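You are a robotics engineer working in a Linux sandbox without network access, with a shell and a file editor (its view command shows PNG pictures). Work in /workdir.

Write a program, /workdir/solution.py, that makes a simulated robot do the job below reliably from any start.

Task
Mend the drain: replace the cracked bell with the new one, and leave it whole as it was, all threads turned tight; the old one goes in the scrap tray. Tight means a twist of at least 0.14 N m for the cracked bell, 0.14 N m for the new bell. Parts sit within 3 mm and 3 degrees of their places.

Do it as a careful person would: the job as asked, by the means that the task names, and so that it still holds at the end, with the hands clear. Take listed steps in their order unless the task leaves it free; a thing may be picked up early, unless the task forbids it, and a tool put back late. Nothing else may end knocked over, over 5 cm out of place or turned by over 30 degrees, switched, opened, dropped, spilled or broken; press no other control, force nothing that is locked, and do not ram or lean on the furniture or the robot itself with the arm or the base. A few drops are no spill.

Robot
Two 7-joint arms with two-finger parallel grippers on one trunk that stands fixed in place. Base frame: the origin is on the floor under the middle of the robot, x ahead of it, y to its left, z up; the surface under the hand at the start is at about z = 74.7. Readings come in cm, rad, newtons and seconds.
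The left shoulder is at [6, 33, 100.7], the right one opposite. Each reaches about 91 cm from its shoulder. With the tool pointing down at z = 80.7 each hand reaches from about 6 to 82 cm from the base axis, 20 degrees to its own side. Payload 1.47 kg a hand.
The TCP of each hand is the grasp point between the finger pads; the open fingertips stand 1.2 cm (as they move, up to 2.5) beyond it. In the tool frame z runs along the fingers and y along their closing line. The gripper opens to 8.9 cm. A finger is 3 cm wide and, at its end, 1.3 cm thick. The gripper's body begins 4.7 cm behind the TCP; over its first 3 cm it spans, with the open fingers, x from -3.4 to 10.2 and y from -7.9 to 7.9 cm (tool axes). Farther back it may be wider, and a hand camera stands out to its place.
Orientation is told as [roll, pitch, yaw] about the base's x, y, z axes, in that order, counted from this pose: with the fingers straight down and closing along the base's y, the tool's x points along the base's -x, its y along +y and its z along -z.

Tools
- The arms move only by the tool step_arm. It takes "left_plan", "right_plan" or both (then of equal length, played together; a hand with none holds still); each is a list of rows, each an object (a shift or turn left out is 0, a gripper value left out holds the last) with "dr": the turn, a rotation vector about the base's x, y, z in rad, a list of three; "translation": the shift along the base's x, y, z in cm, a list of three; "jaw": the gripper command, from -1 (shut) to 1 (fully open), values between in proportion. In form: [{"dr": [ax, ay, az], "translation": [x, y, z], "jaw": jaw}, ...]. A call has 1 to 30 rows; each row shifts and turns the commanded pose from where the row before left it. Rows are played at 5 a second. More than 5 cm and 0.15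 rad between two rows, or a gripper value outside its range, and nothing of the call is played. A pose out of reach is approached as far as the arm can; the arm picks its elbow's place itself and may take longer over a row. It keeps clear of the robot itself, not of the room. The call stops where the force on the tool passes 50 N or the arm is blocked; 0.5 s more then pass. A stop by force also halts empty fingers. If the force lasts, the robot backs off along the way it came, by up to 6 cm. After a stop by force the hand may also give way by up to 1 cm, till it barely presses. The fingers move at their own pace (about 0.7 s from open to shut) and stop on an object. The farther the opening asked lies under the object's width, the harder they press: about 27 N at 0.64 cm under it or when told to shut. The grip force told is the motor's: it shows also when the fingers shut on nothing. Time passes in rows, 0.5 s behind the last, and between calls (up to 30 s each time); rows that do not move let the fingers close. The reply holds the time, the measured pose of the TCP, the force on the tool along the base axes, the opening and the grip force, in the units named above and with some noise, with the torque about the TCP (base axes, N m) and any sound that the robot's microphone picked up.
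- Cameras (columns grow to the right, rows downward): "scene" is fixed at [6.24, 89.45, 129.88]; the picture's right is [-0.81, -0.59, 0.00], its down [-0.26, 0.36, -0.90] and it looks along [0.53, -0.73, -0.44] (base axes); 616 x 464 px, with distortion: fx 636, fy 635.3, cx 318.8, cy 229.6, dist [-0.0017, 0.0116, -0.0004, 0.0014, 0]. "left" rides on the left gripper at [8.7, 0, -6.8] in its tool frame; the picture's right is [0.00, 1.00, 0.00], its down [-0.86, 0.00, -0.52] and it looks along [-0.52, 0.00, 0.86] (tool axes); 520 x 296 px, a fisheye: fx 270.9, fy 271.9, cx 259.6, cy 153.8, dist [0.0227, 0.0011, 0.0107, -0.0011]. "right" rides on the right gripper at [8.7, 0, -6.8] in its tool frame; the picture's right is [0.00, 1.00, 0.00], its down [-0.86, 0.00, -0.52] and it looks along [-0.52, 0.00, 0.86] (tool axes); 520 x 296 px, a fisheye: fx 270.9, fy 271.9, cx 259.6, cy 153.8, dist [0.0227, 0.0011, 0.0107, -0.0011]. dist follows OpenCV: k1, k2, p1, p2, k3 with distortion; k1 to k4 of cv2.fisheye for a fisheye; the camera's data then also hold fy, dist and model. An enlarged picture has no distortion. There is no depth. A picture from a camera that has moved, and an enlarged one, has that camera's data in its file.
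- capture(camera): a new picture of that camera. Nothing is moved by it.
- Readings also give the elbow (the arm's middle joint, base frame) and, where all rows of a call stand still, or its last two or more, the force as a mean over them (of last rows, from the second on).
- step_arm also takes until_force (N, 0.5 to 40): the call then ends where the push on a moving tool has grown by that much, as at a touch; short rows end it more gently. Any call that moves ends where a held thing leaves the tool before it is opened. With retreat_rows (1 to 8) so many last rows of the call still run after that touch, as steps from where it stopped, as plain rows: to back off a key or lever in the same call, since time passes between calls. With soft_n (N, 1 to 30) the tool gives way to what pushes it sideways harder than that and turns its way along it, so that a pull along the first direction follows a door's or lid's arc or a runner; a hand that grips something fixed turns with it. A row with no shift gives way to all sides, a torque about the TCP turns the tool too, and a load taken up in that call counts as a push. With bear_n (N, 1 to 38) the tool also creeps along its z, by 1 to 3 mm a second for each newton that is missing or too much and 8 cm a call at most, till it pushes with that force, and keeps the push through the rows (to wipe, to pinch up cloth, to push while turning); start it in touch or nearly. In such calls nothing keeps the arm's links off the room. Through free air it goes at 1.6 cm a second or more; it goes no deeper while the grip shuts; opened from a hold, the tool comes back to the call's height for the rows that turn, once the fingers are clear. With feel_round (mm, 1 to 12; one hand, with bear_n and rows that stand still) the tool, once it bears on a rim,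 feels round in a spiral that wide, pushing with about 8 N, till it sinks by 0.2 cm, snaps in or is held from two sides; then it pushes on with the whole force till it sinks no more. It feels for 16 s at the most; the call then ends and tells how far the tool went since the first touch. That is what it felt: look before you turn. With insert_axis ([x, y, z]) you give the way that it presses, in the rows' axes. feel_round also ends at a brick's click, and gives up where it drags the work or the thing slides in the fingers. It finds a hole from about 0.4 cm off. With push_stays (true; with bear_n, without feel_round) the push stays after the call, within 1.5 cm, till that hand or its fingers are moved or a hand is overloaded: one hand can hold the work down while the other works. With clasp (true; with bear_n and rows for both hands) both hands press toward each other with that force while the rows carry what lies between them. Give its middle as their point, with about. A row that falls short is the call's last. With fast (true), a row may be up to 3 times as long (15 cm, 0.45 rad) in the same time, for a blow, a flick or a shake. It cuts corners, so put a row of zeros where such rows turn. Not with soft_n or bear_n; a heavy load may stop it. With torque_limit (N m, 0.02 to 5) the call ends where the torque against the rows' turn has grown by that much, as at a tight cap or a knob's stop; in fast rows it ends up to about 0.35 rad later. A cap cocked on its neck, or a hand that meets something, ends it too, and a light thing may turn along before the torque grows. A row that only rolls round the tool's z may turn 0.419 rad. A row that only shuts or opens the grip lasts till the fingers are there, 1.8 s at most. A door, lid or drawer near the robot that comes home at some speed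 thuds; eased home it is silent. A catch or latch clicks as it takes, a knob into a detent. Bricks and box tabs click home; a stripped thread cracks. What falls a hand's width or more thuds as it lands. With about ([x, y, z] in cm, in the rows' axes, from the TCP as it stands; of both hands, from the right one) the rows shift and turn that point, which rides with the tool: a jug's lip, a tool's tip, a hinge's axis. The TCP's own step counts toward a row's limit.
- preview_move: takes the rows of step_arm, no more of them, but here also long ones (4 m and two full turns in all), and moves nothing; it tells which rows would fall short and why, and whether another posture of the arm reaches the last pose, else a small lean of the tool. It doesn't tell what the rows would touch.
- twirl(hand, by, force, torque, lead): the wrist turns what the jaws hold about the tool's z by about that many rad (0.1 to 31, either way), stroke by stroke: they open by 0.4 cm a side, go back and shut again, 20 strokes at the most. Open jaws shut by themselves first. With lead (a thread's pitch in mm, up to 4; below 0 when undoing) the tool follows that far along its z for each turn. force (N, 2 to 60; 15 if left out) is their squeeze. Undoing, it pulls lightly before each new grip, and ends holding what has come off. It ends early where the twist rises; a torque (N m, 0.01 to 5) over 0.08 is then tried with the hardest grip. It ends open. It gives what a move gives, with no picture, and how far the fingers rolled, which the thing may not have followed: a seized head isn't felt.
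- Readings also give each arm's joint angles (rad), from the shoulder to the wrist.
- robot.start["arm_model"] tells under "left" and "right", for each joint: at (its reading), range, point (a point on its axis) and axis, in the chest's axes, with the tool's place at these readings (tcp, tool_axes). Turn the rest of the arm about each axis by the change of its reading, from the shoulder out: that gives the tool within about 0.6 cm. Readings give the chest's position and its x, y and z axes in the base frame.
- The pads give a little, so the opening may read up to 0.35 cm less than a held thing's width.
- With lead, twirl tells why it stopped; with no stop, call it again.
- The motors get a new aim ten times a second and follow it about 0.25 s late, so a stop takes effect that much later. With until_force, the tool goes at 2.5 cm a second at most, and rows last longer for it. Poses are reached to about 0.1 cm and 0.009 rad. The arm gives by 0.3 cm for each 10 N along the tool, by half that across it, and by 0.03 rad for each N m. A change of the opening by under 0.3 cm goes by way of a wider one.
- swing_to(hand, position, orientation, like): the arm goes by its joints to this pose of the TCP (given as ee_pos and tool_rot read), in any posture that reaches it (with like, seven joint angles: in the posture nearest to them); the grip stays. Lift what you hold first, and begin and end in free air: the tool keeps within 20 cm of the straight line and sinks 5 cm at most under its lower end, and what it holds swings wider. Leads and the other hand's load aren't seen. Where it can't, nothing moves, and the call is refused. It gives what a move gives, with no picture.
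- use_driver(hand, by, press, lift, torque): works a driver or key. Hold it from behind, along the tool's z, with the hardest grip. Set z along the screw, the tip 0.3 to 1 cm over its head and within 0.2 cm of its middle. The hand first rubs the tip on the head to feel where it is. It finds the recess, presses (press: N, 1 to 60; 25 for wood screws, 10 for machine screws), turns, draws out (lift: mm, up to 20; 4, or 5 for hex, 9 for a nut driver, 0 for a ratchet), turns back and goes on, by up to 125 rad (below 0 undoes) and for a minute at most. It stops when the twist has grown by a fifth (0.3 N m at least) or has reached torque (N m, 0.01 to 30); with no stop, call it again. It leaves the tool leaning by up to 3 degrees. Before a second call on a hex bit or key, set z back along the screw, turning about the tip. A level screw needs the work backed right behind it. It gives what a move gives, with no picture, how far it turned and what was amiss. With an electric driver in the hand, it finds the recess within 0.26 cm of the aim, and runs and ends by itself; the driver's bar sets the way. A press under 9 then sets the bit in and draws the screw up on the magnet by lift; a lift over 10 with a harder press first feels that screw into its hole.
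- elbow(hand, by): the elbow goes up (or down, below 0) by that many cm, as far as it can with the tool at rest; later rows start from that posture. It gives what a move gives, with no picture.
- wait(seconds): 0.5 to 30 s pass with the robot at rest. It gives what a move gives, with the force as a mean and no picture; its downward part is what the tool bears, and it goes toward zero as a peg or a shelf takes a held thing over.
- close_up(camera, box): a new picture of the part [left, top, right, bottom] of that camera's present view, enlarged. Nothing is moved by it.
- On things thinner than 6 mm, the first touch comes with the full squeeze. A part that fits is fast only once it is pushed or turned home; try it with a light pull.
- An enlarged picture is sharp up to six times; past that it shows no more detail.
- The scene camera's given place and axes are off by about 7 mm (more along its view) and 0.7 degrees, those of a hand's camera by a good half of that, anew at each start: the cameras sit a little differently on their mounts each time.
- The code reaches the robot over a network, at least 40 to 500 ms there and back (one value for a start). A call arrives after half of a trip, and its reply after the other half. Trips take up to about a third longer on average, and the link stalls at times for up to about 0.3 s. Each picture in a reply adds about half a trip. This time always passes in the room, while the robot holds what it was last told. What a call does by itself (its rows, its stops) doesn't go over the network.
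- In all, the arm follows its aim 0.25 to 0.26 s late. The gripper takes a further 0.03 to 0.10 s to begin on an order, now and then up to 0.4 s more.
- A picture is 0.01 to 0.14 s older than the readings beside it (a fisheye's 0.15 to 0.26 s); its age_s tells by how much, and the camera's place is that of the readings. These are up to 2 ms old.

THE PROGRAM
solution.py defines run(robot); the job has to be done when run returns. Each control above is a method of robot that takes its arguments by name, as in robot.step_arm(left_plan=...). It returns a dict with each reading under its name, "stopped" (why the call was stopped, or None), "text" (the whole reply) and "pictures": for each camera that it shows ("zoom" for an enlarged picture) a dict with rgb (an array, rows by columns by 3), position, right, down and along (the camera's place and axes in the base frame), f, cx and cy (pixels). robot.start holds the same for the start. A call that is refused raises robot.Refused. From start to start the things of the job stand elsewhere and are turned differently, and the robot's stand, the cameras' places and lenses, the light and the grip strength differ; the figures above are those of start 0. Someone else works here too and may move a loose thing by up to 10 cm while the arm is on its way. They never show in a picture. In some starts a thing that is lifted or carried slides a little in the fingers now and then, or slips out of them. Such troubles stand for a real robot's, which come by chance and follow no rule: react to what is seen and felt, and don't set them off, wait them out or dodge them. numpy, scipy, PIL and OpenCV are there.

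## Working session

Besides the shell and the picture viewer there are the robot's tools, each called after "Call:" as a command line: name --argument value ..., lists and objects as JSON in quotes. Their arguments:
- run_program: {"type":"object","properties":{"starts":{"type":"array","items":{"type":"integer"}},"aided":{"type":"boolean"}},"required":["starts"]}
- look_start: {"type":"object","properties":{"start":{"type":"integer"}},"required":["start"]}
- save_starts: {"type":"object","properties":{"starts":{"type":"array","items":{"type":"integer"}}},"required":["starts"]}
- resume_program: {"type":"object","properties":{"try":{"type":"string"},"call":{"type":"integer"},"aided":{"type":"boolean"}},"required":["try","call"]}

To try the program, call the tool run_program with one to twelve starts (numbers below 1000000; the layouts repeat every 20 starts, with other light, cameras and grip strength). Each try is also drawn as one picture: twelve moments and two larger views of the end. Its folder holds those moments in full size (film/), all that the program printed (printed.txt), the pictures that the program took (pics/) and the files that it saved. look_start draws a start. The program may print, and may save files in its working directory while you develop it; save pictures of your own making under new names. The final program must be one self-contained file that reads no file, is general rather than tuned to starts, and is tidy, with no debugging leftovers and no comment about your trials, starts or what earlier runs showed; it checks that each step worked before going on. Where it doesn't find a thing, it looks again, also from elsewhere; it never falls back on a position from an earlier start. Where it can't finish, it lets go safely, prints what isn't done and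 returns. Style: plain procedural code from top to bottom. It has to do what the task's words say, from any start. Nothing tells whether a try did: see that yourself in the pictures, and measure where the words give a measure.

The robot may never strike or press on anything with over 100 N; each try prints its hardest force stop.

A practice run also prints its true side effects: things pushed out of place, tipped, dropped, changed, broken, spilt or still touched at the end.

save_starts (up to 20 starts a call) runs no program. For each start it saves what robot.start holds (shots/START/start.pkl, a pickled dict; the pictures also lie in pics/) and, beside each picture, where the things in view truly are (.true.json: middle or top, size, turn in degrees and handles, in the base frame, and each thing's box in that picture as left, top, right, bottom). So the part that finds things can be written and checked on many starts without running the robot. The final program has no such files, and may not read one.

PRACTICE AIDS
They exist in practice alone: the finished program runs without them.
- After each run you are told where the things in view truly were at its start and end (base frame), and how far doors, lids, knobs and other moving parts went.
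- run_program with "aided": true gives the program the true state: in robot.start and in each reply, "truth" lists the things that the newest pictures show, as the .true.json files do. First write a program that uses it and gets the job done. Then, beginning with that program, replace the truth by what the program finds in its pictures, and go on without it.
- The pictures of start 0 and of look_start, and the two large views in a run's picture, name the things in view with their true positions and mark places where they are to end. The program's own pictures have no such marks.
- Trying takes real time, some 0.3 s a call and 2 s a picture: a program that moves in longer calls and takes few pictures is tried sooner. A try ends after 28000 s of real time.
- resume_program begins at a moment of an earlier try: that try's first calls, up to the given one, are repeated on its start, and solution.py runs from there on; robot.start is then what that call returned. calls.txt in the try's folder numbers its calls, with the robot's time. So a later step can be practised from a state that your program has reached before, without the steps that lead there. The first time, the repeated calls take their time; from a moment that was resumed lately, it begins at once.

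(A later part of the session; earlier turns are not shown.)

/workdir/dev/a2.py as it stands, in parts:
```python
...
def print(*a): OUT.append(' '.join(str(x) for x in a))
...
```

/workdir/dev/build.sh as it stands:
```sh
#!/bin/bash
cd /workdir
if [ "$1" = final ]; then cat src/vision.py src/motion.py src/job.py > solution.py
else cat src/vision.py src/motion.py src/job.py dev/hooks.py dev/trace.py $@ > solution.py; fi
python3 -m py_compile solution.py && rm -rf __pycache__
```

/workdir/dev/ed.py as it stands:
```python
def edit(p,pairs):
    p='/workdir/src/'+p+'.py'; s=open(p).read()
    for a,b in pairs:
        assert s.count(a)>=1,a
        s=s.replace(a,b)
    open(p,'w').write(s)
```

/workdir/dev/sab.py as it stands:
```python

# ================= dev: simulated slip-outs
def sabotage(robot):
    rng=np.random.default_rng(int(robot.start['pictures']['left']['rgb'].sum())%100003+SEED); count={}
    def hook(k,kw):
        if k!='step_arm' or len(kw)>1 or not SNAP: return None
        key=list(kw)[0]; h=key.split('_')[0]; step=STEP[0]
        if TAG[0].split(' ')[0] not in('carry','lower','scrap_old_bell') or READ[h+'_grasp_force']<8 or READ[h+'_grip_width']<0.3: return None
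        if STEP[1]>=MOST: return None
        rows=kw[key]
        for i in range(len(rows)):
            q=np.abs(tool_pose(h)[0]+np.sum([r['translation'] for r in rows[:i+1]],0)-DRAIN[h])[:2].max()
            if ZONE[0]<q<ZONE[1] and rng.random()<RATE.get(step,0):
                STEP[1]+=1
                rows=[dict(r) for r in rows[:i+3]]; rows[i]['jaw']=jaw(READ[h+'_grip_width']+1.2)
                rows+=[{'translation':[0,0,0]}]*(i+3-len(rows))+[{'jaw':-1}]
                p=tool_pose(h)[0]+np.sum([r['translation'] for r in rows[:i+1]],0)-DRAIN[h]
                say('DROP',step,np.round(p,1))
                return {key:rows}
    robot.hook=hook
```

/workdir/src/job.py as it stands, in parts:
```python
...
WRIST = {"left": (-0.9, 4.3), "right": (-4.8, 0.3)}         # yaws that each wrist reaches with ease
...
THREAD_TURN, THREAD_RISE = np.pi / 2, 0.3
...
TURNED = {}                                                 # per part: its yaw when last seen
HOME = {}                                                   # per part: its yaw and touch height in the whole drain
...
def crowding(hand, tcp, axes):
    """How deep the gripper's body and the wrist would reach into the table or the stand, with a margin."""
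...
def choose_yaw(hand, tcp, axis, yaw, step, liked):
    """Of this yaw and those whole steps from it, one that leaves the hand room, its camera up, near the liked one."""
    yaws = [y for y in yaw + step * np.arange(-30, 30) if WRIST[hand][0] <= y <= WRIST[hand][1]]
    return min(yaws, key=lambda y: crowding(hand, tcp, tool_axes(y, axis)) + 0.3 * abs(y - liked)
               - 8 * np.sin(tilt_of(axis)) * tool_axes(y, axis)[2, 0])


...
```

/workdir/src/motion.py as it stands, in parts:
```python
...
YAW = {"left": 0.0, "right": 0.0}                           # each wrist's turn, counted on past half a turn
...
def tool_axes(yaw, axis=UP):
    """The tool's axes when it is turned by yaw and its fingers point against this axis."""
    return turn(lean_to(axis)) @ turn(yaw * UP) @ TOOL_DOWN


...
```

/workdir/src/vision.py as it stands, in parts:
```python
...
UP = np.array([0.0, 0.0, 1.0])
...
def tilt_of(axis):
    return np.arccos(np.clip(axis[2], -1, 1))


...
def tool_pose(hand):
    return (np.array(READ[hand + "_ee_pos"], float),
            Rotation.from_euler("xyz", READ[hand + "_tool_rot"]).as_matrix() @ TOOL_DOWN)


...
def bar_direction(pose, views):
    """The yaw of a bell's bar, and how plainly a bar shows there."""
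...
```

```bash
cd /workdir/dev; python3 - <<'E'
from ed import edit
edit('motion',[('''def set_fingers(robot''','''def in_reach(robot, hand, position, yaw, axis):
    """Whether the arm can go straight from where it is to this pose."""
    tcp, axes = tool_pose(hand)
    row = {"translation": (position - tcp).tolist(),
           "dr": Rotation.from_matrix(tool_axes(yaw, axis) @ axes.T).as_rotvec().tolist()}
    return "fall short" not in robot.preview_move(**{hand + "_plan": [row]})["text"]


def set_fingers(robot''')])
edit('job',[('''def choose_yaw(hand, tcp, axis, yaw, step, liked):
    """Of this yaw and those whole steps from it, one that leaves the hand room, its camera up, near the liked one."""
    yaws = [y for y in yaw + step * np.arange(-30, 30) if WRIST[hand][0] <= y <= WRIST[hand][1]]
    return min(yaws, key=lambda y: crowding(hand, tcp, tool_axes(y, axis)) + 0.3 * abs(y - liked)
               - 8 * np.sin(tilt_of(axis)) * tool_axes(y, axis)[2, 0])
''','''def best_yaws(hand, tcp, axis, yaw, step, liked):
    """This yaw and those whole steps from it. First come those with room, the camera up, and near the liked one."""
    yaws = [y for y in yaw + step * np.arange(-30, 30) if WRIST[hand][0] <= y <= WRIST[hand][1]]
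    return sorted(yaws, key=lambda y: crowding(hand, tcp, tool_axes(y, axis)) + 0.3 * abs(y - liked)
                  - 8 * np.sin(tilt_of(axis)) * tool_axes(y, axis)[2, 0])
'''),
('''        yaw = choose_yaw(hand, pose[0] + reach * pose[1], pose[1], 0.0, np.pi / 6, 0.0)
''','''        tcp = pose[0] + reach * pose[1]
        yaws = best_yaws(hand, tcp, pose[1], 0.0, np.pi / 6, 0.0)
        yaw = next((y for y in yaws if in_reach(robot, hand, tcp + 6 * pose[1], y, pose[1])), yaws[0])
'''),
('choose_yaw(hand, foot + reach * axis, axis, TURNED[name], np.pi, yaw)','best_yaws(hand, foot + reach * axis, axis, TURNED[name], np.pi, yaw)[0]'),
('choose_yaw(hand, tcp, UP, facing, 0.3 if on_end else np.pi, facing)','best_yaws(hand, tcp, UP, facing, 0.3 if on_end else np.pi, facing)[0]'),
('choose_yaw(hand, tcp, lean, np.arctan2(-level[0], level[1]), np.pi, YAW[hand])','best_yaws(hand, tcp, lean, np.arctan2(-level[0], level[1]), np.pi, YAW[hand])[0]'),
('choose_yaw(hand, tcp, axis, bar_direction(pose, views)[0], np.pi, 0.0)','best_yaws(hand, tcp, axis, bar_direction(pose, views)[0], np.pi, 0.0)[0]'),
('choose_yaw(hand, home + 6 * UP, UP, HOME["cracked bell"]["yaw"] + THREAD_TURN, np.pi, 0.0)','best_yaws(hand, home + 6 * UP, UP, HOME["cracked bell"]["yaw"] + THREAD_TURN, np.pi, 0.0)[0]'),
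])
E
cd /workdir; grep -n choose_yaw src/*.py dev/hooks.py dev/trace.py dev/sab.py dev/loop.py; grep -n "DRAIN\|calib left" runs/02[78]_*/out.txt | grep "calib left" | sed 's/runs.0.._start//; s/.out.txt//' | cut -c1-60; awk 'length>120' src/*.py
cat > /tmp/cfg.py <<'E'

SEED=13; MOST=1; CYCLES=(3,2,0,0); ZONE=(11.0,15.0)
RATE={'set_aside cover':0.7,'set_aside basket':0.7,'put_back basket':0.7,'put_back cover':0.7}
E
dev/build.sh dev/sab.py dev/loop.py /tmp/cfg.py; sed -n 140,175p runs/032_start78/out.txt >/dev/null; grep -n "baske" runs/032_start78/out.txt | tail -3 | cut -c1-100
```

```text
100:27: calib left [45.09 14.97 87.49] [ 0.17 -0.02 -0.41] [
46:23: calib left [44.95  5.01 87.57] [-0.03  0.06 -0.02] [0
47:27: calib left [40.05  9.98 87.53] [ 0.14  0.05 -0.58] [0
48:23: calib left [45.03 14.98 87.54] [-0.42  0.33 -0.2 ] [ 
49:25: calib left [40.03 10.12 87.52] [ 0.41  0.18 -0.24] [-
50:25: calib left [44.93 14.99 87.5 ] [ 0.36  0.16 -0.39] [ 
51:25: calib left [45.08 14.97 87.5 ] [-0.15 -0.18 -0.39] [ 
52:25: calib left [44.92 10.05 87.46] [ 0.07 -0.25  0.9 ] [ 
53:25: calib left [40.03  9.96 87.57] [-0.32  0.08  0.09] [ 
54:25: calib left [50.02 10.03 87.54] [-0.12 -0.16  0.59] [ 
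103:25: calib left [39.86  9.96 87.54] [ 0.31 -0.19 -0.31] [
55:25: calib left [39.99 10.09 87.54] [ 0.03 -0.15  0.3 ] [0
56:25: calib left [44.97 15.12 87.51] [-0.24  0.18 -0.03] [0
57:25: calib left [44.96 14.94 87.55] [-0.45 -0.02 -0.44] [ 
58:25: calib left [39.98 14.91 87.56] [ 0.08 -0.01 -0.17] [-
59:25: calib left [40.01 10.09 87.48] [ 0.1  -0.28  0.6 ] [0
60:25: calib left [44.93 15.   87.53] [-0.15  0.22 -0.07] [ 
61:23: calib left [45.   10.15 87.53] [-0.08 -0.35  0.19] [ 
62:25: calib left [45.08 10.04 87.54] [-0.25 -0.06 -0.27] [ 
63:27: calib left [39.95 10.11 87.55] [ 0.08  0.31 -1.56] [-
64:27: calib left [40.06  9.99 87.52] [ 0.3  -0.13 -0.83] [ 
65:25: calib left [40.03  9.96 87.57] [ 0.32 -0.25  0.31] [ 
1351:> find basket
1356: search basket 1 v spread [22.0, 26.0, 0.5] sway 0.00 -> [30.07 40.18 74.55] tilt 0.0 score 0.7
1357: search basket 1 v spread [1.0, 1.0, 0.6] sway 0.00 -> [39.48 15.28 84.29] tilt 0.0 score 0.16 
```

Call:
run_program --starts '[98,87,93,95,99]' --aided true

```text
start 98: the program ran to its end; ended at 2002 s after 843 calls; force stops 0; side effects: none; picture: runs/034_start98/film.png
truly, at the start (base frame, cm): strainer basket middle [40.0, 15.0, 85.2], turned -90.0 degrees; slotted drain cover middle [40.0, 15.0, 87.9], turned -90.0 degrees; new bell middle [29.2, -3.0, 77.1], turned -132.0 degrees; trap scrap top [45.1, -9.4, 75.1], turned -93.0 degrees; leaflet middle [62.6, 29.7, 88.0], turned -85.0 degrees; scrap tray middle [45.1, -9.4, 76.2], turned -93.0 degrees; round bean tin middle [35.0, 51.0, 75.8], turned -90.0 degrees; brass finial middle [36.0, -33.5, 75.7], turned 90.0 degrees; brass finial middle [42.5, -33.5, 75.7], turned 90.0 degrees
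truly, at the end (base frame, cm): strainer basket middle [28.9, 35.0, 76.0], turned -90.0 degrees; slotted drain cover middle [37.9, 46.7, 76.0], turned 147.0 degrees; new bell middle [29.2, -3.0, 77.1], turned -132.0 degrees; cracked bell middle [40.0, 15.0, 81.4], turned -90.0 degrees; trap scrap top [45.1, -9.4, 75.1], turned -93.0 degrees; round bean tin middle [34.9, 51.1, 75.8], turned -90.0 degrees; scrap tray middle [45.1, -9.4, 76.2], turned -93.0 degrees; brass finial middle [29.5, -33.5, 75.7], turned 90.0 degrees; brass finial middle [36.0, -33.5, 75.7], turned 90.0 degrees; brass finial middle [42.5, -33.5, 75.7], turned 90.0 degrees; green gift box right inner wall middle [37.0, 62.9, 74.8], turned to 0.0 degrees (shut 90.0, open 0.0); brass finial middle [49.0, -33.5, 75.7], turned 90.0 degrees; leaflet middle [62.6, 29.7, 88.0], turned -85.0 degrees; green gift box right wall top middle [37.0, 66.3, 74.8], turned to 0.0 degrees (shut 90.0, open 0.0)
truly, parts that move: green gift box right inner wall turns from 90 (shut) to 0 (open) degrees: 0 at the start, 0 to 0 on the way, 0 at the end; green gift box right wall top turns from 90 (shut) to 0 (open) degrees: 0 at the start, 0 to 0 on the way, 0 at the end; green gift box right outer wall turns from 90 (shut) to 0 (open) degrees: -0 at the start, -0 to -0 on the way, -0 at the end; green gift box right back ear turns from 90 (shut) to 0 (open) degrees: 0 at the start, 0 to 0 on the way, 0 at the end; green gift box right front ear turns from 90 (shut) to 0 (open) degrees: -0 at the start, -0 to -0 on the way, -0 at the end; green gift box right lid wing turns from 90 (shut) to 0 (open) degrees: 0 at the start, 0 to 0 on the way, 0 at the end; green gift box front wall turns from 90 (shut) to 0 (open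) degrees: 0 at the start, 0 to 0 on the way, 0 at the end; green gift box back wall turns from 90 (shut) to 0 (open) degrees: -0 at the start, -0 to -0 on the way, -0 at the end
Stopped: loop end. Not done: take out the cover, take out the basket, put the cracked bell in the tray, fit the new bell, put back the basket, put back the cover.

start 87: the program ran to its end; ended at 1125 s after 699 calls; force stops 0; side effects: none; picture: runs/034_start87/film.png
truly, at the start (base frame, cm): strainer basket middle [40.0, 10.0, 85.2], turned -90.0 degrees; slotted drain cover middle [40.0, 10.0, 87.9], turned -90.0 degrees; new bell middle [36.6, -10.4, 77.1], turned 121.0 degrees; trap scrap top [54.4, -11.9, 75.1], turned -72.0 degrees; leaflet middle [70.7, 23.2, 88.0], turned -106.0 degrees; round bean tin middle [35.0, 46.0, 75.8], turned -90.0 degrees; scrap tray middle [54.4, -11.9, 76.2], turned -72.0 degrees
truly, at the end (base frame, cm): strainer basket middle [31.0, 33.0, 76.0], turned -90.0 degrees; slotted drain cover middle [50.0, 34.0, 75.9], turned 61.0 degrees; new bell middle [36.6, -10.4, 77.1], turned 121.0 degrees; cracked bell middle [40.0, 10.0, 81.4], turned -90.0 degrees; trap scrap top [54.4, -11.9, 75.1], turned -72.0 degrees; round bean tin middle [35.0, 46.0, 75.8], turned -90.0 degrees; green gift box right inner wall middle [37.0, 57.9, 74.8], turned to 0.0 degrees (shut 90.0, open 0.0); brass finial middle [29.5, -38.5, 75.7], turned 90.0 degrees; brass finial middle [36.0, -38.5, 75.7], turned 90.0 degrees; green gift box right wall top middle [37.0, 61.3, 74.8], turned to 0.0 degrees (shut 90.0, open 0.0); brass finial middle [42.5, -38.5, 75.7], turned 90.0 degrees; green gift box right front ear middle [28.4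, 65.7, 74.8], turned to -0.0 degrees (shut 90.0, open 0.0); green gift box right outer wall middle [37.0, 64.7, 74.8], turned to -0.0 degrees (shut 90.0, open 0.0)
truly, parts that move: green gift box right inner wall turns from 90 (shut) to 0 (open) degrees: 0 at the start, 0 to 0 on the way, 0 at the end; green gift box right wall top turns from 90 (shut) to 0 (open) degrees: 0 at the start, 0 to 0 on the way, 0 at the end; green gift box right outer wall turns from 90 (shut) to 0 (open) degrees: -0 at the start, -0 to -0 on the way, -0 at the end; green gift box right back ear turns from 90 (shut) to 0 (open) degrees: 0 at the start, 0 to 0 on the way, 0 at the end; green gift box right lid wing turns from 90 (shut) to 0 (open) degrees: 0 at the start, 0 to 0 on the way, 0 at the end; green gift box right front ear turns from 90 (shut) to 0 (open) degrees: -0 at the start, -0 to -0 on the way, -0 at the end; green gift box back wall turns from 90 (shut) to 0 (open) degrees: -0 at the start, -0 to -0 on the way, -0 at the end; green gift box lid turns from 90 (shut) to 0 (open) degrees: -0 at the start, -0 to -0 on the way, -0 at the end
Stopped: loop end. Not done: take out the cover, take out the basket, put the cracked bell in the tray, fit the new bell, put back the basket, put back the cover.

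start 93: the program ran to its end; ended at 1782 s after 827 calls; force stops 0; side effects: none; picture: runs/034_start93/film.png
truly, at the start (base frame, cm): strainer basket middle [40.0, 10.0, 85.2], turned -90.0 degrees; slotted drain cover middle [40.0, 10.0, 87.9], turned -90.0 degrees; new bell middle [28.8, -10.6, 77.1], turned -133.0 degrees; trap scrap top [52.5, -10.5, 75.1], turned -94.0 degrees; leaflet middle [64.5, 32.1, 88.0], turned -81.0 degrees; round bean tin middle [35.0, 46.0, 75.8], turned -90.0 degrees; scrap tray middle [52.5, -10.5, 76.2], turned -94.0 degrees
truly, at the end (base frame, cm): strainer basket middle [29.0, 30.0, 76.0], turned -1.0 degrees; slotted drain cover middle [43.5, 34.5, 75.9], turned 12.0 degrees; new bell middle [28.8, -10.6, 77.1], turned -133.0 degrees; cracked bell middle [40.0, 10.0, 81.4], turned -90.0 degrees; trap scrap top [52.5, -10.5, 75.1], turned -94.0 degrees; round bean tin middle [35.0, 46.0, 75.8], turned -90.0 degrees; brass finial middle [29.5, -38.5, 75.7], turned 90.0 degrees; brass finial middle [36.0, -38.5, 75.7], turned 90.0 degrees; brass finial middle [42.5, -38.5, 75.7], turned 90.0 degrees; green gift box right inner wall middle [37.0, 57.9, 74.8], turned to 0.0 degrees (shut 90.0, open 0.0); brass finial middle [49.0, -38.5, 75.7], turned 90.0 degrees; scrap tray middle [52.5, -10.5, 76.2], turned -94.0 degrees
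truly, parts that move: green gift box right inner wall turns from 90 (shut) to 0 (open) degrees: 0 at the start, 0 to 0 on the way, 0 at the end; green gift box right wall top turns from 90 (shut) to 0 (open) degrees: 0 at the start, 0 to 0 on the way, 0 at the end; green gift box right outer wall turns from 90 (shut) to 0 (open) degrees: -0 at the start, -0 to -0 on the way, -0 at the end; green gift box right back ear turns from 90 (shut) to 0 (open) degrees: 0 at the start, 0 to 0 on the way, 0 at the end; green gift box right lid wing turns from 90 (shut) to 0 (open) degrees: 0 at the start, 0 to 0 on the way, 0 at the end; green gift box right front ear turns from 90 (shut) to 0 (open) degrees: -0 at the start, -0 to -0 on the way, -0 at the end; green gift box back wall turns from 90 (shut) to 0 (open) degrees: -0 at the start, -0 to -0 on the way, -0 at the end; green gift box front wall turns from 90 (shut) to 0 (open) degrees: 0 at the start, 0 to 0 on the way, 0 at the end
Stopped: loop end. Not done: take out the cover, take out the basket, put the cracked bell in the tray, fit the new bell, put back the basket, put back the cover.

start 95: the program ran to its end; ended at 1112 s after 614 calls; force stops 0; side effects: none; picture: runs/034_start95/film.png
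truly, at the start (base frame, cm): strainer basket middle [40.0, 10.0, 85.2], turned -90.0 degrees; slotted drain cover middle [40.0, 10.0, 87.9], turned -90.0 degrees; new bell middle [37.0, -7.5, 77.1], turned 98.0 degrees; trap scrap top [57.7, -12.3, 75.1], turned -108.0 degrees; scrap tray middle [57.7, -12.3, 76.2], turned -108.0 degrees; brass finial middle [42.5, -38.5, 75.7], turned 90.0 degrees; brass finial middle [49.0, -38.5, 75.7], turned 90.0 degrees; brass finial middle [36.0, -38.5, 75.7], turned 90.0 degrees; leaflet middle [65.7, 23.6, 88.0], turned -97.0 degrees; brass finial middle [29.5, -38.5, 75.7], turned 90.0 degrees; round bean tin middle [35.0, 46.0, 75.8], turned -90.0 degrees
truly, at the end (base frame, cm): strainer basket middle [31.1, 31.9, 76.0], turned -90.0 degrees; slotted drain cover middle [47.1, 36.1, 75.9], turned -60.0 degrees; new bell middle [37.0, -7.5, 77.1], turned 98.0 degrees; cracked bell middle [40.0, 10.0, 81.4], turned -90.0 degrees; trap scrap top [57.7, -12.3, 75.1], turned -108.0 degrees; round bean tin middle [35.0, 46.0, 75.8], turned -90.0 degrees; brass finial middle [29.5, -38.5, 75.7], turned 90.0 degrees; brass finial middle [36.0, -38.5, 75.7], turned 90.0 degrees; brass finial middle [42.5, -38.5, 75.7], turned 90.0 degrees; brass finial middle [49.0, -38.5, 75.7], turned 90.0 degrees; green gift box right inner wall middle [37.0, 57.9, 74.8], turned to 0.0 degrees (shut 90.0, open 0.0); square wooden plate middle [33.5, -51.5, 76.6], turned -90.0 degrees; scrap tray middle [57.7, -12.3, 76.2], turned -108.0 degrees; shelf rest middle [41.5, -51.5, 75.4], turned -90.0 degrees; green gift box right wall top middle [37.0, 61.3, 74.8], turned to 0.0 degrees (shut 90.0, open 0.0); square wooden plate middle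 [49.5, -51.5, 76.6], turned -90.0 degrees
truly, parts that move: green gift box right inner wall turns from 90 (shut) to 0 (open) degrees: 0 at the start, 0 to 0 on the way, 0 at the end; green gift box right wall top turns from 90 (shut) to 0 (open) degrees: 0 at the start, 0 to 0 on the way, 0 at the end; green gift box right outer wall turns from 90 (shut) to 0 (open) degrees: -0 at the start, -0 to -0 on the way, -0 at the end; green gift box right front ear turns from 90 (shut) to 0 (open) degrees: -0 at the start, -0 to -0 on the way, -0 at the end; green gift box right back ear turns from 90 (shut) to 0 (open) degrees: 0 at the start, 0 to 0 on the way, 0 at the end; green gift box right lid wing turns from 90 (shut) to 0 (open) degrees: 0 at the start, 0 to 0 on the way, 0 at the end; green gift box back wall turns from 90 (shut) to 0 (open) degrees: -0 at the start, -0 to -0 on the way, -0 at the end
Stopped: loop end. Not done: take out the cover, take out the basket, put the cracked bell in the tray, fit the new bell, put back the basket, put back the cover.

start 99: the program ran to its end; ended at 1335 s after 647 calls; force stops 0; side effects: none; picture: runs/034_start99/film.png
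truly, at the start (base frame, cm): strainer basket middle [40.0, 10.0, 85.2], turned -90.0 degrees; slotted drain cover middle [40.0, 10.0, 87.9], turned -90.0 degrees; new bell middle [33.7, -12.9, 77.1], turned -172.0 degrees; trap scrap top [57.0, -11.0, 75.1], turned -117.0 degrees; scrap tray middle [57.0, -11.0, 76.2], turned -117.0 degrees; brass finial middle [36.0, -38.5, 75.7], turned 90.0 degrees
truly, at the end (base frame, cm): strainer basket middle [31.0, 32.9, 76.0], turned -90.0 degrees; slotted drain cover middle [49.0, 33.0, 75.9], turned -86.0 degrees; new bell middle [33.7, -12.9, 77.1], turned -172.0 degrees; cracked bell middle [40.0, 10.0, 81.4], turned -90.0 degrees; trap scrap top [57.0, -11.0, 75.1], turned -117.0 degrees; round bean tin middle [35.0, 46.0, 75.8], turned -90.0 degrees; green gift box right inner wall middle [37.0, 57.9, 74.8], turned to 0.0 degrees (shut 90.0, open 0.0); brass finial middle [29.5, -38.5, 75.7], turned 90.0 degrees; brass finial middle [36.0, -38.5, 75.7], turned 90.0 degrees; green gift box right wall top middle [37.0, 61.3, 74.8], turned to 0.0 degrees (shut 90.0, open 0.0); brass finial middle [42.5, -38.5, 75.7], turned 90.0 degrees; green gift box right front ear middle [28.4, 65.7, 74.8], turned to -0.0 degrees (shut 90.0, open 0.0); green gift box right outer wall middle [37.0, 64.7, 74.8], turned to -0.0 degrees (shut 90.0, open 0.0)
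truly, parts that move: green gift box right inner wall turns from 90 (shut) to 0 (open) degrees: 0 at the start, 0 to 0 on the way, 0 at the end; green gift box right wall top turns from 90 (shut) to 0 (open) degrees: 0 at the start, 0 to 0 on the way, 0 at the end; green gift box right outer wall turns from 90 (shut) to 0 (open) degrees: -0 at the start, -0 to -0 on the way, -0 at the end; green gift box right back ear turns from 90 (shut) to 0 (open) degrees: 0 at the start, 0 to 0 on the way, 0 at the end; green gift box right lid wing turns from 90 (shut) to 0 (open) degrees: 0 at the start, 0 to 0 on the way, 0 at the end; green gift box right front ear turns from 90 (shut) to 0 (open) degrees: -0 at the start, -0 to -0 on the way, -0 at the end; green gift box back wall turns from 90 (shut) to 0 (open) degrees: -0 at the start, -0 to -0 on the way, -0 at the end; green gift box lid turns from 90 (shut) to 0 (open) degrees: -0 at the start, -0 to -0 on the way, -0 at the end
Stopped: loop end. Not done: take out the cover, take out the basket, put the cracked bell in the tray, fit the new bell, put back the basket, put back the cover.
```

```bash
cd /workdir; python3 dev/sum.py 034 | grep -v '^   ' | sed 's/ |/\n  |/g' | grep -E "t[3-9][0-9] |SLIP|=X|None|^0" | cut -c1-420 | head -40
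```

```text
034_start87 , fit the new bell, put back the basket, put back the cover.
  |cover h DROP[ 4.9 13.1 5. ] {t80 e0.2 T [ 6. 12.2 -5.3] t79} h
  |cover h DROP[ 4.9 13.  5. ] {t78 e0.2 T [ 3.8 12.4 -5.4] t77} h
  |baske h DROP[-4.5 11.5 5. ] {t52 e0.2 T [-5.8 14.9 -7.7] t52} h
034_start93 , fit the new bell, put back the basket, put back the cover.
  |cover h DROP[ 2.5 14.  5. ] {t81 e0.3 T [ 8.8 12.4 -5.3] t81} h
  |cover h DROP[ 2.4 11.1 4.9] {t71 e0.3 T [ 1.4 13.1 -5.4] t71} h
  |cover {t0 e1.8 T [ 3.4 24.6 -11.6] t180} grip_handle=X {t0 e1.9 T [ 3.4 24.6 -11.6] t180} grip_handle=X {t0 e1.8 T [ 3.4 24.6 -11.6] t180} grip_handle=X {t0 e1.8 T [ 3.4 24.6 -11.6] t180} grip_handle=X {t0 e1.8 T [ 3.5 24.6 -11.6] t180} grip_handle=X {t0 e1.8 T [ 3.5 24.6 -11.6] t180} grip_handle=X {t0 e1.8 T [ 3.5 24.6 -11.6] t180} grip_handle=X {t0 e1.9 T [ 3.5 24.6 -11.6] t180} grip_handle=X put_back=X
  |baske h DROP[-7.7 14.1 5.1] {t73 e0.2 T [-7.4 13.3 -6.4] t74} h
  |baske h DROP[-5.1 12.4 5.1] {t69 e0.2 T [-8.1 13.8 -6.6] t69} h
  |baske h DROP[-7.6 14.1 5.2] {t82 e0.2 T [-8.2 12.5 -6. ] t82} h
  |baske h DROP[-7.1 14.9 5.1] {t76 e0.1 T [-7.3 12.9 -6.2] t77} h
034_start95 , fit the new bell, put back the basket, put back the cover.
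  |cover h DROP[ 1.2 11.7 4.9] {t70 e0.1 T [ 1. 13.1 -5.5] t70} h
  |cover h DROP[ 3.9 14.2 4.9] {t76 e0.2 T [ 2.8 12.6 -5.4] t76} h
  |baske h DROP[-2.9 13.4 5. ] {t56 e0.1 T [-3.9 14.8 -7.6] t56} h
034_start98 , fit the new bell, put back the basket, put back the cover.
  |cover h DROP[ 1.9 11.4 5.2] {t74 e0.2 T [ 2.3 12.7 -5.4] t74} h
  |cover h DROP[ 2.3 13.7 5. ] {t0 e1.8 T [ -2.8 29.7 -11.6] t178} grip_handle=X {t0 e1.7 T [ -2.8 29.6 -11.6] t178} grip_handle=X {t0 e1.8 T [ -2.8 29.6 -11.6] t178} grip_handle=X {t0 e1.8 T [ -2.8 29.6 -11.6] t178} grip_handle=X {t0 e1.8 T [ -2.8 29.6 -11.6] t178} grip_handle=X {t0 e1.8 T [ -2.8 29.6 -11.6] t178} grip_handle=X {t0 e1.8 T [ -2.8 29.6 -11.6] t178} grip_handle=X put_back=X
  |baske h SLIP {t0 e0.1 T [ -9.1 17.7 -11.5] t0} h DROP[-7.4 13.8 5.1] {t0 e0.1 T [ -9.6 17.7 -11.5] t0} h
  |baske h DROP[-6.6 13.1 4.9] {t72 e0.1 T [-6.3 13.3 -6.5] t72} h SLIP {t53 e0.1 T [-7.5 14.9 -7.6] t53} h h
034_start99 , fit the new bell, put back the basket, put back the cover.
  |cover grip_handle=X {t0 e0.1 T [ 10.5 28.2 -11.6] t0} h SLIP {t0 e0.2 T [ 10.5 28.1 -11.6] t0} h
  |cover h DROP[ 4.4 11.5 5. ] {t70 e0.2 T [ 5. 12.9 -5.4] t70} h
  |cover h SLIP {t0 e0.2 T [ 5. 18.7 -11.4] t2} h DROP[ 3.3 11.7 5.1] {t72 e0.2 T [ 1.7 12.7 -5.4] t72} h
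```

```bash
cd /workdir; dev/build.sh final; wc -l solution.py; awk 'length>120' solution.py | wc -l; python3 -m pyflakes solution.py 2>&1 | head; python3 - <<'E'
import re,ast
s=open('/workdir/solution.py').read()
t=ast.parse(s)
names=[n.name for n in t.body if isinstance(n,ast.FunctionDef)]+[x.id for n in t.body if isinstance(n,ast.Assign) for tg in n.targets for x in ast.walk(tg) if isinstance(x,ast.Name)]
print([n for n in names if len(re.findall(r'\b'+n+r'\b',s))<2])
for n in t.body:
    if isinstance(n,ast.FunctionDef):
        used={x.id for x in ast.walk(n) if isinstance(x,ast.Name) and isinstance(x.ctx,ast.Load)}
        st={x.id for x in ast.walk(n) if isinstance(x,ast.Name) and isinstance(x.ctx,ast.Store)}|{a.arg for a in n.args.args}
        if st-used-{'_'}: print(n.name,st-used-{'_'})
E
grep -n -i -E "truth|open\(|pickle|debug|trial|start [0-9]" solution.py | head; md5sum solution.py; ls runs | tail -3
```

```text
1127 solution.py
0
python3.13: No module named pyflakes
[]
8dae14cdac0be996a8dfcd703d8f1b27  solution.py
034_start95
034_start98
034_start99
```

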